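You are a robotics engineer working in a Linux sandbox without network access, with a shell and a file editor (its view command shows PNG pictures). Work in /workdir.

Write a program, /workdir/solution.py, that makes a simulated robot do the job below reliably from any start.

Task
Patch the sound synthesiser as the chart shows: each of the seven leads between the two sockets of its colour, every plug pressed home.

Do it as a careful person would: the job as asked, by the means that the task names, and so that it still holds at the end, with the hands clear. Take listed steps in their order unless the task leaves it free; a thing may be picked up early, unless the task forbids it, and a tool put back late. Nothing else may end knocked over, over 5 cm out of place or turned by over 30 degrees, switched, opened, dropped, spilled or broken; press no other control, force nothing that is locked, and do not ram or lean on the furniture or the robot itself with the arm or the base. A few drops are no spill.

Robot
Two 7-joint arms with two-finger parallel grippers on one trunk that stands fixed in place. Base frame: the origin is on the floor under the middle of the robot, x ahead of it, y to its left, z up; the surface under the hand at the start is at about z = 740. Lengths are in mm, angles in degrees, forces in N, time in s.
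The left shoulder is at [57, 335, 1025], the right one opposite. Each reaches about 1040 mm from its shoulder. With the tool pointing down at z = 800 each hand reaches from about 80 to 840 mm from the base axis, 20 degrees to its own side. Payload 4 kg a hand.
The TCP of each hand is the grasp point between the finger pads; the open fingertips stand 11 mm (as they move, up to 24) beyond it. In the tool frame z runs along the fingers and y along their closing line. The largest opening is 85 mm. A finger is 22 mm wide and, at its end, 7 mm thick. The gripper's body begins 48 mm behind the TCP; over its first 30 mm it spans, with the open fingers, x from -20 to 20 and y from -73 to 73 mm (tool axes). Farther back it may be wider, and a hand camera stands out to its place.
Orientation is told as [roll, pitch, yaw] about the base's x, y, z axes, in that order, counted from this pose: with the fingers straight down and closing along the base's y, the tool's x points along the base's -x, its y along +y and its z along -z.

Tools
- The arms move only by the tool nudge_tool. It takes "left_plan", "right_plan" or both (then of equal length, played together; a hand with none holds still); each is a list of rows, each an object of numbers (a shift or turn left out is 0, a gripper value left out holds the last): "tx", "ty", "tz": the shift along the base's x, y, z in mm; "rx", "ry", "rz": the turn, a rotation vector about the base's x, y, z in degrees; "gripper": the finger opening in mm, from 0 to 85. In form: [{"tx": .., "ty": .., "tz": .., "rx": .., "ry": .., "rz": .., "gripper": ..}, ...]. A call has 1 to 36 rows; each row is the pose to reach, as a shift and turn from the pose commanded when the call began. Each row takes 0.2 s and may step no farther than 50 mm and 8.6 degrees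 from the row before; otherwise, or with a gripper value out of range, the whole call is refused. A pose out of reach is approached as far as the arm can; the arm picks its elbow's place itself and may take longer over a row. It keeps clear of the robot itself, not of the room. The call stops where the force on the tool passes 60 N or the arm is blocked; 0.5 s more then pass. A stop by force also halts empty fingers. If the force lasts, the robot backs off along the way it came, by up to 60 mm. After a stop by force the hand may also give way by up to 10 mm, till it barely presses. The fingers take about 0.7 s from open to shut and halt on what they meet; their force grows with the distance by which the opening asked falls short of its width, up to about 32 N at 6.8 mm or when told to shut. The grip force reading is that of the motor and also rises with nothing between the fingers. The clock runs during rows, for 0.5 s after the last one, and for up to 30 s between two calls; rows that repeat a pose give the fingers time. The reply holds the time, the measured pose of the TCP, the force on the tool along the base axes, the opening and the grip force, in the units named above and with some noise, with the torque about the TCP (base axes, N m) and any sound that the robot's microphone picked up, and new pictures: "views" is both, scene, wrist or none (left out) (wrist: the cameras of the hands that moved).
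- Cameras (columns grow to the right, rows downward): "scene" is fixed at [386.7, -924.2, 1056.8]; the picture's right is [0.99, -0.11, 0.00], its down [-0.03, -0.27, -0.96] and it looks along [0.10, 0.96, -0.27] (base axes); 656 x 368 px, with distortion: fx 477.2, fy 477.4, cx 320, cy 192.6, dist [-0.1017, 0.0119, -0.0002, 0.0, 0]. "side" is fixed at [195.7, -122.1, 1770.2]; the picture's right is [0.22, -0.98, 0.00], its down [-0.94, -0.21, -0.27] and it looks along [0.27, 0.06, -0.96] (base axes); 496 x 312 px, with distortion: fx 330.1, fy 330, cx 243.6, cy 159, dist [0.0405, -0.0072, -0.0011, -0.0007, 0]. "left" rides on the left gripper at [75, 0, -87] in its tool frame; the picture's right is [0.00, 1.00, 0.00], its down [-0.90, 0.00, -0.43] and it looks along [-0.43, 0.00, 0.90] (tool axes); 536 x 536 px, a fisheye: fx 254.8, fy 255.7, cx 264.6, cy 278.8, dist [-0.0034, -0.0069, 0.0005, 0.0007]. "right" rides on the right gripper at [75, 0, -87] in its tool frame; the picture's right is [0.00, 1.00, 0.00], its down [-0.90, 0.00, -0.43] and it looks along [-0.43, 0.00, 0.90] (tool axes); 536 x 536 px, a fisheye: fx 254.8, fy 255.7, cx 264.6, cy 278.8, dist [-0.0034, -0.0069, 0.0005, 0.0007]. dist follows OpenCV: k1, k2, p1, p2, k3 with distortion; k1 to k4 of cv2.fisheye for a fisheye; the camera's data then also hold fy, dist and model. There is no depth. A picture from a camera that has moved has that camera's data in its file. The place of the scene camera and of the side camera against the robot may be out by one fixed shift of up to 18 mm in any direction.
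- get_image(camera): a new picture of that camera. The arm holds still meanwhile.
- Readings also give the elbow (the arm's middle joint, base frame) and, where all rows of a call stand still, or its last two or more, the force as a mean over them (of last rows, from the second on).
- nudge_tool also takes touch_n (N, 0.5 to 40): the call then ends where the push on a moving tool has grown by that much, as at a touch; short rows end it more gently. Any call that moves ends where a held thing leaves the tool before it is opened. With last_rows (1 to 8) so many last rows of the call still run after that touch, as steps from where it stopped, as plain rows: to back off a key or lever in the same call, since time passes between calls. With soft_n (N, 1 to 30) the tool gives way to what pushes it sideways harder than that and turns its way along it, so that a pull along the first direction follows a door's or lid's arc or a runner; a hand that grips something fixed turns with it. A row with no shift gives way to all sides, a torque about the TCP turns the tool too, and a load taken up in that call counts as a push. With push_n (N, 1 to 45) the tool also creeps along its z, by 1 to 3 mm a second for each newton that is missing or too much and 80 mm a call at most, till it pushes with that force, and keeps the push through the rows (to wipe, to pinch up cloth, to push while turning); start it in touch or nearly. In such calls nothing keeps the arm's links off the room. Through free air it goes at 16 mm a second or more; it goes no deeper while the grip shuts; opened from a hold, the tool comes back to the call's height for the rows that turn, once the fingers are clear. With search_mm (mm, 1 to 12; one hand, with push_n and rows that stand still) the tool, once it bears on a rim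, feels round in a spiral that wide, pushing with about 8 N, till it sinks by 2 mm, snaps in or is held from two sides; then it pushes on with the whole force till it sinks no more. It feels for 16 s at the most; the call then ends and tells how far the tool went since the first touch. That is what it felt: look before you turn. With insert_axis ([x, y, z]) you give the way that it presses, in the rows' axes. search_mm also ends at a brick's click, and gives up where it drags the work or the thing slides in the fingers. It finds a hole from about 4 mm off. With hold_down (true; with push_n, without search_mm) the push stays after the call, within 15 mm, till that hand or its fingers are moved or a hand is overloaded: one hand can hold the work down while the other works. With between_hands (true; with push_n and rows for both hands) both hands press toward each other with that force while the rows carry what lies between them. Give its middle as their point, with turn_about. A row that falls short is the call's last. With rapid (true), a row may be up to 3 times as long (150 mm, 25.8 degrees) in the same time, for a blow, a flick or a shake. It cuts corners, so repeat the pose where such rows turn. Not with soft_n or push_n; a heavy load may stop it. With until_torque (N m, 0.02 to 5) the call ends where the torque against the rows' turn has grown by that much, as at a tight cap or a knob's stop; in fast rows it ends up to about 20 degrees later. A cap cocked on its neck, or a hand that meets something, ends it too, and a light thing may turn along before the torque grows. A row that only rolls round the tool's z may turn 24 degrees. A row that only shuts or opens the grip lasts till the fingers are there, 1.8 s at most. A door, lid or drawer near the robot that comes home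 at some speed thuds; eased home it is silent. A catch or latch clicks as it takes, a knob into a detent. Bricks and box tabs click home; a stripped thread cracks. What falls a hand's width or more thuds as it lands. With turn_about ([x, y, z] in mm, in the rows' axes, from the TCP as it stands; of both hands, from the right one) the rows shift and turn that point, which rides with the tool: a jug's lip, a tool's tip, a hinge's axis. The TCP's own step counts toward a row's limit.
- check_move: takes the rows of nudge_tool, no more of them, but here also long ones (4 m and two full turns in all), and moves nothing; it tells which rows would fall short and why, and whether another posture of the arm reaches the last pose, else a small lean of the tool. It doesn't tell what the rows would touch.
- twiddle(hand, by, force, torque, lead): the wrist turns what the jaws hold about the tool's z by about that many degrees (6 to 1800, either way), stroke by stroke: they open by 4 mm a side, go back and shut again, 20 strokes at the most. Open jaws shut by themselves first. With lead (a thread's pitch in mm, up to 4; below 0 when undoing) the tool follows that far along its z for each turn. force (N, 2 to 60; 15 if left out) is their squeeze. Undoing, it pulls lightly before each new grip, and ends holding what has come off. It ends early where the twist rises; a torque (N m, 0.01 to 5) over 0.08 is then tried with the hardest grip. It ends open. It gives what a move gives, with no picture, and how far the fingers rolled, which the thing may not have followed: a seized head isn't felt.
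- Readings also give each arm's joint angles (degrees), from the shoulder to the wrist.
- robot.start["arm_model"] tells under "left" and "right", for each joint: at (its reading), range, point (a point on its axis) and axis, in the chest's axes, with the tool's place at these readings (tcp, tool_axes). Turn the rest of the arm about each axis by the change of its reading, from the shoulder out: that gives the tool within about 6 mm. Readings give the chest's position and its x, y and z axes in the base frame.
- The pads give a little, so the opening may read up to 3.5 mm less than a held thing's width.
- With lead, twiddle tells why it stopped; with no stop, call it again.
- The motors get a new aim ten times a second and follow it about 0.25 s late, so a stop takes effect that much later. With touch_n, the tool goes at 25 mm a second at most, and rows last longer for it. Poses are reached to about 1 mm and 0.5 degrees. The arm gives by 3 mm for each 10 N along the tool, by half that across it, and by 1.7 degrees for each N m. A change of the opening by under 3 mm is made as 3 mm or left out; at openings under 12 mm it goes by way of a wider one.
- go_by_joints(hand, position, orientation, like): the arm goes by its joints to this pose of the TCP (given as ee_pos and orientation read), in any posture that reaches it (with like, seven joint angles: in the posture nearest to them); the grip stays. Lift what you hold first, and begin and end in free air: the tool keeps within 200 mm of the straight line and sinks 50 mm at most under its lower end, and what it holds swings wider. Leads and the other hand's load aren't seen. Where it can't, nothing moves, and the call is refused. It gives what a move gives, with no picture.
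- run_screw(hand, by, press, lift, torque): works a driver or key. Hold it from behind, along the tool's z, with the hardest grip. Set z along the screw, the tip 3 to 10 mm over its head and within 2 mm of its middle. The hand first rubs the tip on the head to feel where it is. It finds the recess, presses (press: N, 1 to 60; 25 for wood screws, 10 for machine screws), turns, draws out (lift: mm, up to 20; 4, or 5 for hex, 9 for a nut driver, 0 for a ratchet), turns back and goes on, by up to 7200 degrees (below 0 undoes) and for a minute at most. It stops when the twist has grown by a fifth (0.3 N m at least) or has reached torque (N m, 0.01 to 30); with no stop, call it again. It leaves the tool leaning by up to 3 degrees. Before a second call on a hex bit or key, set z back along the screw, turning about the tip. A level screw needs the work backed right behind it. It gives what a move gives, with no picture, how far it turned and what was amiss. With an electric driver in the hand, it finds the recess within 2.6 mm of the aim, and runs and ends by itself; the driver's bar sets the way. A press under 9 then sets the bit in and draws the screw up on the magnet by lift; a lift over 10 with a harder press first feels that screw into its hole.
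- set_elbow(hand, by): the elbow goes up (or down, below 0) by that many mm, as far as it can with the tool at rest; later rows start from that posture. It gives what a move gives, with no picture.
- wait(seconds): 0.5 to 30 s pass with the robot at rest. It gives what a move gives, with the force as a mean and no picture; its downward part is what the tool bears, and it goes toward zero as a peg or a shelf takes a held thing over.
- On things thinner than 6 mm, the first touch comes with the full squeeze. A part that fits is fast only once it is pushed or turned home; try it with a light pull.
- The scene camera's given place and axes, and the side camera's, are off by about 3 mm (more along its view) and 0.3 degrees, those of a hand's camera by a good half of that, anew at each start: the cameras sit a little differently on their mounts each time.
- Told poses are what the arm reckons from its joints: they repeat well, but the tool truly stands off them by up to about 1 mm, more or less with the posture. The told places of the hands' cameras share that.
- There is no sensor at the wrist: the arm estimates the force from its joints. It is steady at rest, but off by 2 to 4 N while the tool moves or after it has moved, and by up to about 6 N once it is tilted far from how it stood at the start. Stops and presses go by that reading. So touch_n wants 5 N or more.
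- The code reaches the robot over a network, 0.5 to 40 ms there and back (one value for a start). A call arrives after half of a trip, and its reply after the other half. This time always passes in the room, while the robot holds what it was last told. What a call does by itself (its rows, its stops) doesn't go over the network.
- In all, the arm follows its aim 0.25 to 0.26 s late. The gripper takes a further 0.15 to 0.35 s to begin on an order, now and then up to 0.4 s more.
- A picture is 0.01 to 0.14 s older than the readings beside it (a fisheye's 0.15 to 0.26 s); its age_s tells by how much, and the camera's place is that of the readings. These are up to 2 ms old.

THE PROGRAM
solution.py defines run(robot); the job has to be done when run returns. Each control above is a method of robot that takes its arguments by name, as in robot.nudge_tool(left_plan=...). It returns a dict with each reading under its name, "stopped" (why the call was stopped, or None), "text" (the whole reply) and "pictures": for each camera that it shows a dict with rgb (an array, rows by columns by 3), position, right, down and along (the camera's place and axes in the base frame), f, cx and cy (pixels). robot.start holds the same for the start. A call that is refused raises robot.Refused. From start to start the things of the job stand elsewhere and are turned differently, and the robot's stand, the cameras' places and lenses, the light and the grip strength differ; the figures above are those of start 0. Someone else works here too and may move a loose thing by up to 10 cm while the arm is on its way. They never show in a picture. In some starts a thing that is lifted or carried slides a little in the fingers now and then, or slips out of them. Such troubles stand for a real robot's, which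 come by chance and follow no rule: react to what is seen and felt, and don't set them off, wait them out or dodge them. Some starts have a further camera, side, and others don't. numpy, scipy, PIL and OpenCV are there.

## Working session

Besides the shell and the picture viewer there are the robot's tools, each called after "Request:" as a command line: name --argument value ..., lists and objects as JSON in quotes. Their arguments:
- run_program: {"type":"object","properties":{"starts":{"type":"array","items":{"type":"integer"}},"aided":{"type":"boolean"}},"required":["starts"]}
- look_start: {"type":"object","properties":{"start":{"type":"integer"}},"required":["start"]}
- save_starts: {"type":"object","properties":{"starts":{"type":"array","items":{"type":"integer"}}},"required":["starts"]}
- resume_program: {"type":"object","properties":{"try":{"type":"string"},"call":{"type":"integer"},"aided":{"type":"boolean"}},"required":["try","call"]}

Start 0 reads:
time: 0.0
left_ee_pos: [414.8, 198.9, 1097.9]
left_orientation: [0.0, 0.0, 0.1]
left_contact_force: [0.0, 0.0, 0.0]
left_moment: [0.0, 0.0, 0.0]
left_width: 85.1
left_grasp_force: 0.0
left_joint angles: [-32.2, 26.6, -81.3, 85.5, 26.3, 90.1, 131.9]
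left_elbow: [209.0, 437.1, 1403.9]
right_ee_pos: [499.6, -213.5, 1005.0]
right_orientation: [-0.1, 0.0, 0.1]
right_contact_force: [0.0, 0.0, 0.0]
right_moment: [0.0, 0.0, 0.0]
right_width: 85.1
right_grasp_force: 0.1
right_joint angles: [-19.8, 32.7, -57.2, 85.4, 27.8, 77.2, 140.5]
right_elbow: [267.0, -412.9, 1382.0]
chest position: [0.0, 0.0, 1024.8]
chest axes: [[1.0, 0.0004, 0.0], [-0.0004, 1.0, 0.0], [0.0, 0.0, 1.0]]
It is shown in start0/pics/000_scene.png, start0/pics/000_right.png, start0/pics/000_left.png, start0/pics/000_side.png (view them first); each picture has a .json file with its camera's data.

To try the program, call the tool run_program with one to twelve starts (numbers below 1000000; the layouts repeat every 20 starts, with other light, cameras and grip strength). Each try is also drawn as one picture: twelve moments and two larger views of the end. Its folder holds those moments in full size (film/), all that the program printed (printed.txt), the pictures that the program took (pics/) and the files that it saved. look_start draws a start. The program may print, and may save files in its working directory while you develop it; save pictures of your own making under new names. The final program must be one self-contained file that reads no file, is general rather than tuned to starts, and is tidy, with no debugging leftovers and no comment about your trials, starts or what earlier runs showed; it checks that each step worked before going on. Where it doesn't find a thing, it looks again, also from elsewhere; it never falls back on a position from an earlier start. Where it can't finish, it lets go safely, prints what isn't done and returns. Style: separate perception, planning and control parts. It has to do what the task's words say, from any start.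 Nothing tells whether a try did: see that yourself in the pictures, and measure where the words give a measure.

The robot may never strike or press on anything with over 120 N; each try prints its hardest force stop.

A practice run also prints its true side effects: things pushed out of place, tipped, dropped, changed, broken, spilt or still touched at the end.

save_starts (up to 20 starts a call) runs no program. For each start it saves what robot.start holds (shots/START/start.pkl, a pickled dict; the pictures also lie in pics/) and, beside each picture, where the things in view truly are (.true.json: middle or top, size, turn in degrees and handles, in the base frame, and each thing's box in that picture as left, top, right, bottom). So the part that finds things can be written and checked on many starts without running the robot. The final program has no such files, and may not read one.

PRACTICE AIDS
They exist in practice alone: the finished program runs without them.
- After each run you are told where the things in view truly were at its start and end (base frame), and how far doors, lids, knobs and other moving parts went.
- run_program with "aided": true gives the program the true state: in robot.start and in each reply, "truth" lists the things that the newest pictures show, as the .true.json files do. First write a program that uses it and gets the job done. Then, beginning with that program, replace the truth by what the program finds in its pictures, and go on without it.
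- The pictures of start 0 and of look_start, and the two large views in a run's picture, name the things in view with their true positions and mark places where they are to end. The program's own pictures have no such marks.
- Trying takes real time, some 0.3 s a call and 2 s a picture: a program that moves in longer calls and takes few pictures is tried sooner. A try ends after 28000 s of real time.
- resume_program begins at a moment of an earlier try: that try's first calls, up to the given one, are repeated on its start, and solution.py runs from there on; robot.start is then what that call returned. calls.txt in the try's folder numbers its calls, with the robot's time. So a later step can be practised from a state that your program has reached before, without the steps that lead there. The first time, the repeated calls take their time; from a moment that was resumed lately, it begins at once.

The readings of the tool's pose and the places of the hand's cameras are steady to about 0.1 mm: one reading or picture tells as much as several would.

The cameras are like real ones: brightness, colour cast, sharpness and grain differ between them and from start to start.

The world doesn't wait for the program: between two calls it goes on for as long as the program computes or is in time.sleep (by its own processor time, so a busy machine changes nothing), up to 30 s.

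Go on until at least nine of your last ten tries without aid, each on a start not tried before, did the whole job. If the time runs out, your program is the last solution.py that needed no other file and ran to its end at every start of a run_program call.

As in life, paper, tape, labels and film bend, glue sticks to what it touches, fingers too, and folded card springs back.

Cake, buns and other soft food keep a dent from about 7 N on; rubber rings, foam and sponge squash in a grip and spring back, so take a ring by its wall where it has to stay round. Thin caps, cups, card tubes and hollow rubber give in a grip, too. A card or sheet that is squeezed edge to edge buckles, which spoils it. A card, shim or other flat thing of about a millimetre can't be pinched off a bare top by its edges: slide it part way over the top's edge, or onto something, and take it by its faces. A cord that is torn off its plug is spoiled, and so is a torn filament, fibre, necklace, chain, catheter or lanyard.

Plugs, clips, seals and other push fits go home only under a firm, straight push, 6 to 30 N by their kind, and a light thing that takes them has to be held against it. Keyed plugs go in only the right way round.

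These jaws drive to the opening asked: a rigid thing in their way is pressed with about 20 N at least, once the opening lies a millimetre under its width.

```bash
cd /workdir; ls -laR . | head -60; cat start0/pics/*.json; nproc; free -g; python3 -V
```

```text
.:
total 16
drwxr-xr-x  4 agent agent 4096 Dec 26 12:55 .
drwxr-xr-x 22 root  root  4096 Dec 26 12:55 ..
drwxr-xr-x  2 agent agent 4096 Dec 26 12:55 pics
drwxr-xr-x  3 agent agent 4096 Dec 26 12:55 start0

./pics:
total 8
drwxr-xr-x 2 agent agent 4096 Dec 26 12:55 .
drwxr-xr-x 4 agent agent 4096 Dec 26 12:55 ..

./start0:
total 12
drwxr-xr-x 3 agent agent 4096 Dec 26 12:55 .
drwxr-xr-x 4 agent agent 4096 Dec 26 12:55 ..
drwxr-xr-x 2 agent agent 4096 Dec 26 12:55 pics

./start0/pics:
total 1424
drwxr-xr-x 2 agent agent   4096 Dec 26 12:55 .
drwxr-xr-x 3 agent agent   4096 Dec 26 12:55 ..
-rw-r--r-- 1 agent agent    271 Jan  1  1970 000_left.json
-rw-r--r-- 1 agent agent 431867 Jan  1  1970 000_left.png
-rw-r--r-- 1 agent agent    272 Jan  1  1970 000_right.json
-rw-r--r-- 1 agent agent 465952 Jan  1  1970 000_right.png
-rw-r--r-- 1 agent agent    270 Jan  1  1970 000_scene.json
-rw-r--r-- 1 agent agent 307144 Jan  1  1970 000_scene.png
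-rw-r--r-- 1 agent agent    274 Jan  1  1970 000_side.json
-rw-r--r-- 1 agent agent 222971 Jan  1  1970 000_side.png
{"position": [339.7, 199.4, 1185.1], "right": [-0.0024, 1.0, -0.0001], "down": [0.9023, 0.0022, 0.4312], "along": [0.4312, 0.0009, -0.9023], "f": 254.8, "cx": 264.6, "cy": 278.8, "fy": 255.7, "dist": [-0.0034, -0.0069, 0.0005, 0.0007], "model": "fisheye", "age_s": 0.187}{"position": [425.1, -213.9, 1092.4], "right": [-0.0021, 1.0, -0.0011], "down": [0.9025, 0.0024, 0.4307], "along": [0.4307, -0.0001, -0.9025], "f": 254.8, "cx": 264.6, "cy": 278.8, "fy": 255.7, "dist": [-0.0034, -0.0069, 0.0005, 0.0007], "model": "fisheye", "age_s": 0.19}{"position": [386.7, -924.2, 1056.8], "right": [0.9943, -0.107, 0.0], "down": [-0.0292, -0.2715, -0.962], "along": [0.103, 0.9565, -0.2731], "f": 477.2, "cx": 320.0, "cy": 192.6, "fy": 477.4, "dist": [-0.1017, 0.0119, -0.0002, 0.0, 0], "model": "radial", "age_s": 0.046}{"position": [195.7, -122.1, 1770.2], "right": [0.2203, -0.9754, 0.0], "down": [-0.9385, -0.212, -0.2725], "along": [0.2658, 0.06, -0.9622], "f": 330.1, "cx": 243.6, "cy": 159.0, "fy": 330.0, "dist": [0.0405, -0.0072, -0.0011, -0.0007, 0], "model": "radial", "age_s": 0.036}2
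               total        used        free      shared  buff/cache   available
Mem:               3           0           3           0           0           3
Swap:              0           0           0
Python 3.13.15
```

View /workdir/start0/pics/000_scene.png

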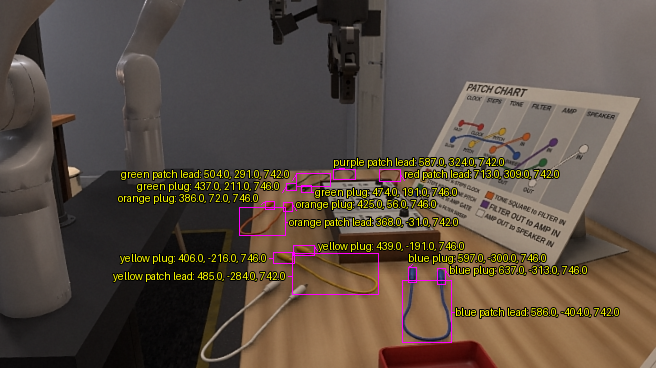

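View /workdir/start0/pics/000_right.png

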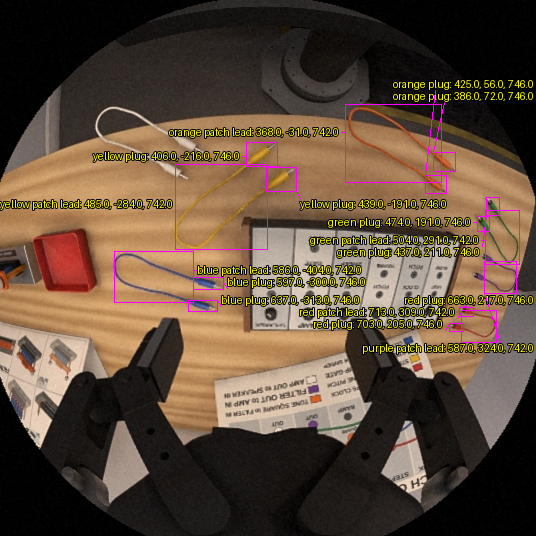

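View /workdir/start0/pics/000_left.png

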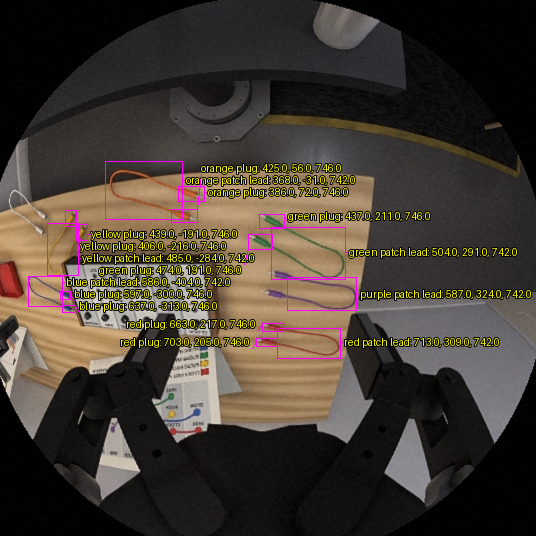

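View /workdir/start0/pics/000_side.png

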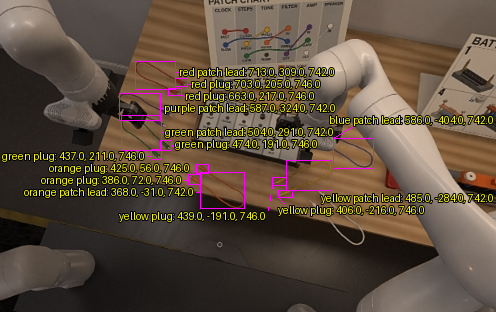

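Request:
save_starts --starts '[0,1,2,3,4,5,6,7,8,9,10,11,12,13,14,15,16,17,18,19]'

```text
shots/0: start.pkl, pics/000_scene.true.json, pics/000_right.true.json, pics/000_left.true.json, pics/000_side.true.json
shots/1: start.pkl, pics/000_scene.true.json, pics/000_right.true.json, pics/000_left.true.json, pics/000_side.true.json
shots/2: start.pkl, pics/000_scene.true.json, pics/000_right.true.json, pics/000_left.true.json, pics/000_side.true.json
shots/3: start.pkl, pics/000_scene.true.json, pics/000_right.true.json, pics/000_left.true.json, pics/000_side.true.json
shots/4: start.pkl, pics/000_scene.true.json, pics/000_right.true.json, pics/000_left.true.json, pics/000_side.true.json
shots/5: start.pkl, pics/000_scene.true.json, pics/000_right.true.json, pics/000_left.true.json, pics/000_side.true.json
shots/6: start.pkl, pics/000_scene.true.json, pics/000_right.true.json, pics/000_left.true.json, pics/000_side.true.json
shots/7: start.pkl, pics/000_scene.true.json, pics/000_right.true.json, pics/000_left.true.json, pics/000_side.true.json
shots/8: start.pkl, pics/000_scene.true.json, pics/000_right.true.json, pics/000_left.true.json, pics/000_side.true.json
shots/9: start.pkl, pics/000_scene.true.json, pics/000_right.true.json, pics/000_left.true.json, pics/000_side.true.json
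shots/10: start.pkl, pics/000_scene.true.json, pics/000_right.true.json, pics/000_left.true.json, pics/000_side.true.json
shots/11: start.pkl, pics/000_scene.true.json, pics/000_right.true.json, pics/000_left.true.json, pics/000_side.true.json
shots/12: start.pkl, pics/000_scene.true.json, pics/000_right.true.json, pics/000_left.true.json, pics/000_side.true.json
shots/13: start.pkl, pics/000_scene.true.json, pics/000_right.true.json, pics/000_left.true.json, pics/000_side.true.json
shots/14: start.pkl, pics/000_scene.true.json, pics/000_right.true.json, pics/000_left.true.json, pics/000_side.true.json
shots/15: start.pkl, pics/000_scene.true.json, pics/000_right.true.json, pics/000_left.true.json, pics/000_side.true.json
shots/16: start.pkl, pics/000_scene.true.json, pics/000_right.true.json, pics/000_left.true.json, pics/000_side.true.json
shots/17: start.pkl, pics/000_scene.true.json, pics/000_right.true.json, pics/000_left.true.json, pics/000_side.true.json
shots/18: start.pkl, pics/000_scene.true.json, pics/000_right.true.json, pics/000_left.true.json, pics/000_side.true.json
shots/19: start.pkl, pics/000_scene.true.json, pics/000_right.true.json, pics/000_left.true.json, pics/000_side.true.json
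```

```bash
cd /workdir; ls -R shots/0; cat shots/0/pics/000_right.true.json; echo; cat shots/0/pics/000_side.true.json; python3 -c "
import pickle
s=pickle.load(open('shots/0/start.pkl','rb'))
for k,v in s.items():
    if k=='pictures':
        for c,p in v.items(): print(c,{a:(b if a!='rgb' else b.shape) for a,b in p.items()})
    else: print(k,':',v)
"; pip list 2>/dev/null
```

```text
shots/0:
pics
start.pkl

shots/0/pics:
000_left.json
000_left.png
000_left.true.json
000_right.json
000_right.png
000_right.true.json
000_scene.json
000_scene.png
000_scene.true.json
000_side.json
000_side.png
000_side.true.json
{"time_s": 0.0, "things": [{"name": "red patch lead", "centre": [713.0, 309.0, 742.0], "corners": [[670.0, 239.0, 745.0], [710.0, 227.0, 745.0], [750.0, 363.0, 742.0], [716.0, 371.0, 742.0]], "top_z": 745.0, "box": [461, 310, 496, 342]}, {"name": "red plug", "centre": [663.0, 217.0, 746.0], "size": [11.0, 11.0, 48.0], "yaw": 163.0, "tilt": 90, "foot_top_z": [740.0, 751.0], "box": [459, 307, 473, 316]}, {"name": "red plug", "centre": [703.0, 205.0, 746.0], "size": [11.0, 11.0, 48.0], "yaw": -17.0, "tilt": 90, "foot_top_z": [740.0, 751.0], "box": [449, 323, 463, 331]}, {"name": "yellow patch lead", "centre": [485.0, -284.0, 742.0], "corners": [[420.0, -235.0, 745.0], [513.0, -344.0, 742.0], [538.0, -318.0, 742.0], [453.0, -209.0, 745.0]], "top_z": 745.0, "box": [175, 164, 267, 249]}, {"name": "yellow plug", "centre": [406.0, -216.0, 746.0], "size": [11.0, 11.0, 48.0], "yaw": -142.0, "tilt": 90, "foot_top_z": [740.0, 751.0], "box": [246, 142, 277, 166]}, {"name": "yellow plug", "centre": [439.0, -191.0, 746.0], "size": [11.0, 11.0, 48.0], "yaw": -142.0, "tilt": 90, "foot_top_z": [740.0, 751.0], "box": [266, 167, 296, 191]}, {"name": "green patch lead", "centre":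 [504.0, 291.0, 742.0], "corners": [[448.0, 232.0, 745.0], [485.0, 212.0, 745.0], [548.0, 337.0, 742.0], [514.0, 353.0, 742.0]], "top_z": 745.0, "box": [485, 210, 519, 264]}, {"name": "green plug", "centre": [437.0, 211.0, 746.0], "size": [11.0, 11.0, 48.0], "yaw": -28.0, "tilt": 90, "foot_top_z": [740.0, 751.0], "box": [486, 197, 499, 215]}, {"name": "green plug", "centre": [474.0, 191.0, 746.0], "size": [11.0, 11.0, 48.0], "yaw": -29.0, "tilt": 90, "foot_top_z": [740.0, 751.0], "box": [477, 216, 489, 231]}, {"name": "blue patch lead", "centre": [586.0, -404.0, 742.0], "corners": [[549.0, -453.0, 742.0], [587.0, -465.0, 742.0], [630.0, -335.0, 745.0], [590.0, -322.0, 745.0]], "top_z": 745.0, "box": [114, 251, 193, 302]}, {"name": "blue plug", "centre": [597.0, -300.0, 746.0], "size": [11.0, 11.0, 48.0], "yaw": -18.0, "tilt": 90, "foot_top_z": [740.0, 751.0], "box": [193, 277, 223, 289]}, {"name": "blue plug", "centre": [637.0, -313.0, 746.0], "size": [11.0, 11.0, 48.0], "yaw": -18.0, "tilt": 90, "foot_top_z": [740.0, 751.0], "box": [188, 300, 217, 311]}, {"name": "orange patch lead", "centre": [368.0, -31.0, 742.0], "corners": [[331.0, -85.0, 741.0], [366.0, -94.0, 742.0], [416.0, 35.0, 745.0], [377.0, 51.0, 745.0]], "top_z": 745.0, "box": [345, 104, 441, 182]}, {"name": "orange plug", "centre": [386.0, 72.0, 746.0], "size": [11.0, 11.0, 48.0], "yaw": -22.0, "tilt": 90, "foot_top_z": [740.0, 751.0], "box": [433, 152, 455, 171]}, {"name": "orange plug", "centre": [425.0, 56.0, 746.0], "size": [11.0, 11.0, 48.0], "yaw": -22.0, "tilt": 90, "foot_top_z": [740.0, 751.0], "box": [425, 175, 446, 193]}, {"name": "purple patch lead", "centre": [587.0, 324.0, 742.0], "corners": [[547.0, 253.0, 745.0], [588.0, 243.0, 745.0], [617.0, 383.0, 742.0], [582.0, 387.0, 742.0]], "top_z":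 745.0, "box": [484, 261, 516, 293]}]}
{"time_s": 0.0, "things": [{"name": "red patch lead", "centre": [713.0, 309.0, 742.0], "corners": [[670.0, 239.0, 745.0], [710.0, 227.0, 745.0], [750.0, 363.0, 742.0], [716.0, 371.0, 742.0]], "top_z": 745.0, "box": [135, 61, 175, 89]}, {"name": "red plug", "centre": [663.0, 217.0, 746.0], "size": [11.0, 11.0, 48.0], "yaw": 163.0, "tilt": 90, "foot_top_z": [740.0, 751.0], "box": [168, 88, 181, 95]}, {"name": "red plug", "centre": [703.0, 205.0, 746.0], "size": [11.0, 11.0, 48.0], "yaw": -17.0, "tilt": 90, "foot_top_z": [740.0, 751.0], "box": [175, 78, 187, 86]}, {"name": "yellow patch lead", "centre": [485.0, -284.0, 742.0], "corners": [[420.0, -235.0, 745.0], [513.0, -344.0, 742.0], [538.0, -318.0, 742.0], [453.0, -209.0, 745.0]], "top_z": 745.0, "box": [286, 160, 331, 190]}, {"name": "yellow plug", "centre": [406.0, -216.0, 746.0], "size": [11.0, 11.0, 48.0], "yaw": -142.0, "tilt": 90, "foot_top_z": [740.0, 751.0], "box": [278, 190, 292, 197]}, {"name": "yellow plug", "centre": [439.0, -191.0, 746.0], "size": [11.0, 11.0, 48.0], "yaw": -142.0, "tilt": 90, "foot_top_z": [740.0, 751.0], "box": [272, 177, 286, 185]}, {"name": "green patch lead", "centre": [504.0, 291.0, 742.0], "corners": [[448.0, 232.0, 745.0], [485.0, 212.0, 745.0], [548.0, 337.0, 742.0], [514.0, 353.0, 742.0]], "top_z": 745.0, "box": [121, 115, 161, 150]}, {"name": "green plug", "centre": [437.0, 211.0, 746.0], "size": [11.0, 11.0, 48.0], "yaw": -28.0, "tilt": 90, "foot_top_z": [740.0, 751.0], "box": [151, 149, 161, 159]}, {"name": "green plug", "centre": [474.0, 191.0, 746.0], "size": [11.0, 11.0, 48.0], "yaw": -29.0, "tilt": 90, "foot_top_z": [740.0, 751.0], "box": [160, 140, 171, 150]}, {"name": "blue patch lead", "centre": [586.0, -404.0, 742.0], "corners": [[549.0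, -453.0, 742.0], [587.0, -465.0, 742.0], [630.0, -335.0, 745.0], [590.0, -322.0, 745.0]], "top_z": 745.0, "box": [333, 138, 373, 168]}, {"name": "blue plug", "centre": [597.0, -300.0, 746.0], "size": [11.0, 11.0, 48.0], "yaw": -18.0, "tilt": 90, "foot_top_z": [740.0, 751.0]}, {"name": "blue plug", "centre": [637.0, -313.0, 746.0], "size": [11.0, 11.0, 48.0], "yaw": -18.0, "tilt": 90, "foot_top_z": [740.0, 751.0]}, {"name": "orange patch lead", "centre": [368.0, -31.0, 742.0], "corners": [[331.0, -85.0, 741.0], [366.0, -94.0, 742.0], [416.0, 35.0, 745.0], [377.0, 51.0, 745.0]], "top_z": 745.0, "box": [200, 172, 244, 208]}, {"name": "orange plug", "centre": [386.0, 72.0, 746.0], "size": [11.0, 11.0, 48.0], "yaw": -22.0, "tilt": 90, "foot_top_z": [740.0, 751.0], "box": [188, 174, 201, 184]}, {"name": "orange plug", "centre": [425.0, 56.0, 746.0], "size": [11.0, 11.0, 48.0], "yaw": -22.0, "tilt": 90, "foot_top_z": [740.0, 751.0], "box": [196, 164, 208, 173]}, {"name": "purple patch lead", "centre": [587.0, 324.0, 742.0], "corners": [[547.0, 253.0, 745.0], [588.0, 243.0, 745.0], [617.0, 383.0, 742.0], [582.0, 387.0, 742.0]], "top_z": 745.0, "box": [119, 93, 160, 120]}]}stopped : None
text : time: 0.0
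left_ee_pos: [414.8, 198.9, 1097.9]
left_orientation: [0.0, 0.0, 0.1]
left_contact_force: [0.0, 0.0, 0.0]
left_moment: [0.0, 0.0, 0.0]
left_width: 85.1
left_grasp_force: 0.0
left_joint angles: [-32.2, 26.6, -81.3, 85.5, 26.3, 90.1, 131.9]
left_elbow: [209.0, 437.1, 1403.9]
right_ee_pos: [499.6, -213.5, 1005.0]
right_orientation: [-0.1, 0.0, 0.1]
right_contact_force: [0.0, 0.0, 0.0]
right_moment: [0.0, 0.0, 0.0]
right_width: 85.1
right_grasp_force: 0.1
right_joint angles: [-19.8, 32.7, -57.2, 85.4, 27.8, 77.2, 140.5]
right_elbow: [267.0, -412.9, 1382.0]
chest position: [0.0, 0.0, 1024.8]
chest axes: [[1.0, 0.0004, 0.0], [-0.0004, 1.0, 0.0], [0.0, 0.0, 1.0]]
time : 0.0
left_ee_pos : [414.8, 198.9, 1097.9]
left_orientation : [0.0, 0.0, 0.1]
left_contact_force : [0.0, 0.0, 0.0]
left_moment : [0.0, 0.0, 0.0]
left_width : 85.1
left_grasp_force : 0.0
left_joint angles : [-32.2, 26.6, -81.3, 85.5, 26.3, 90.1, 131.9]
left_elbow : [209.0, 437.1, 1403.9]
right_ee_pos : [499.6, -213.5, 1005.0]
right_orientation : [-0.1, 0.0, 0.1]
right_contact_force : [0.0, 0.0, 0.0]
right_moment : [0.0, 0.0, 0.0]
right_width : 85.1
right_grasp_force : 0.1
right_joint angles : [-19.8, 32.7, -57.2, 85.4, 27.8, 77.2, 140.5]
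right_elbow : [267.0, -412.9, 1382.0]
chest position : [0.0, 0.0, 1024.8]
chest axes : [[1.0, 0.0004, 0.0], [-0.0004, 1.0, 0.0], [0.0, 0.0, 1.0]]
scene {'position': array([ 386.7, -924.2, 1056.8]), 'right': array([ 0.9943, -0.107 ,  0.    ]), 'down': array([-0.0292, -0.2715, -0.962 ]), 'along': array([ 0.103 ,  0.9565, -0.2731]), 'f': 477.2, 'cx': 320.0, 'cy': 192.6, 'fy': 477.4, 'dist': array([-0.1017,  0.0119, -0.0002,  0.    ,  0.    ]), 'model': 'radial', 'age_s': 0.046, 'rgb': (368, 656, 3)}
right {'position': array([ 425.1, -213.9, 1092.4]), 'right': array([-0.0021,  1.    , -0.0011]), 'down': array([0.9025, 0.0024, 0.4307]), 'along': array([ 4.307e-01, -1.000e-04, -9.025e-01]), 'f': 254.8, 'cx': 264.6, 'cy': 278.8, 'fy': 255.7, 'dist': array([-0.0034, -0.0069,  0.0005,  0.0007]), 'model': 'fisheye', 'age_s': 0.19, 'rgb': (536, 536, 3)}
left {'position': array([ 339.7,  199.4, 1185.1]), 'right': array([-2.4e-03,  1.0e+00, -1.0e-04]), 'down': array([0.9023, 0.0022, 0.4312]), 'along': array([ 4.312e-01,  9.000e-04, -9.023e-01]), 'f': 254.8, 'cx': 264.6, 'cy': 278.8, 'fy': 255.7, 'dist': array([-0.0034, -0.0069,  0.0005,  0.0007]), 'model': 'fisheye', 'age_s': 0.187, 'rgb': (536, 536, 3)}
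side {'position': array([ 195.7, -122.1, 1770.2]), 'right': array([ 0.2203, -0.9754,  0.    ]), 'down': array([-0.9385, -0.212 , -0.2725]), 'along': array([ 0.2658,  0.06  , -0.9622]), 'f': 330.1, 'cx': 243.6, 'cy': 159.0, 'fy': 330.0, 'dist': array([ 0.0405, -0.0072, -0.0011, -0.0007,  0.    ]), 'model': 'radial', 'age_s': 0.036, 'rgb': (312, 496, 3)}
arm_model : {'left': {'at': [-32.15, 26.64, -81.26, 85.49, 26.3, 90.12, 131.9], 'range': [[-175.0, 175.0], [-126.0, 126.0], [-175.0, 175.0], [2.0, 145.0], [-175.0, 175.0], [-117.0, 117.0], [-175.0, 175.0]], 'point': [[60.0, 330.0, -128.4], [57.1, 334.5, 0.0], [133.6, 390.2, 188.0], [209.2, 436.5, 378.9], [344.4, 277.8, 382.2], [415.1, 198.9, 382.5], [415.0, 198.7, 215.0]], 'axis': [[0.0, 0.0, -1.0], [-0.5322, 0.8466, 0.0], [0.3796, 0.2386, 0.8938], [0.6671, 0.5988, -0.4432], [0.6689, -0.7434, 0.0024], [0.7434, 0.6689, -0.0002], [0.0001, -0.0004, -1.0]], 'slides': [False, False, False, False, False, False, False], 'tcp': [415.0, 198.7, 73.0], 'tool_axes': [[-1.0, -0.0014, -0.0001], [-0.0014, 1.0, -0.0004], [0.0001, -0.0004, -1.0]]}, 'right': {'at': [-19.79, 32.7, -57.25, 85.37, 27.81, 77.16, 140.52], 'range': [[-175.0, 175.0], [-126.0, 126.0], [-175.0, 175.0], [2.0, 145.0], [-175.0, 175.0], [-117.0, 117.0], [-175.0, 175.0]], 'point': [[60.0, -330.0, -128.4], [58.2, -335.1, 0.0], [163.0, -379.5, 177.0], [266.8, -413.3, 357.0], [420.5, -279.2, 313.3], [500.0, -213.3, 289.6], [499.8, -213.4, 122.2]], 'axis': [[0.0, 0.0, 1.0], [0.3386, 0.9409, 0.0], [-0.5083, 0.1829, -0.8415], [-0.4827, 0.7487, 0.4543], [-0.7519, -0.6203, 0.2234], [-0.6365, 0.7713, -0.0005], [0.0006, 0.0012, 1.0]], 'slides': [False, False, False, False, False, False, False], 'tcp': [499.7, -213.6, -19.9], 'tool_axes': [[-1.0, -0.0009, 0.0006], [-0.0009, 1.0, -0.0012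], [-0.0006, -0.0012, -1.0]]}}
```

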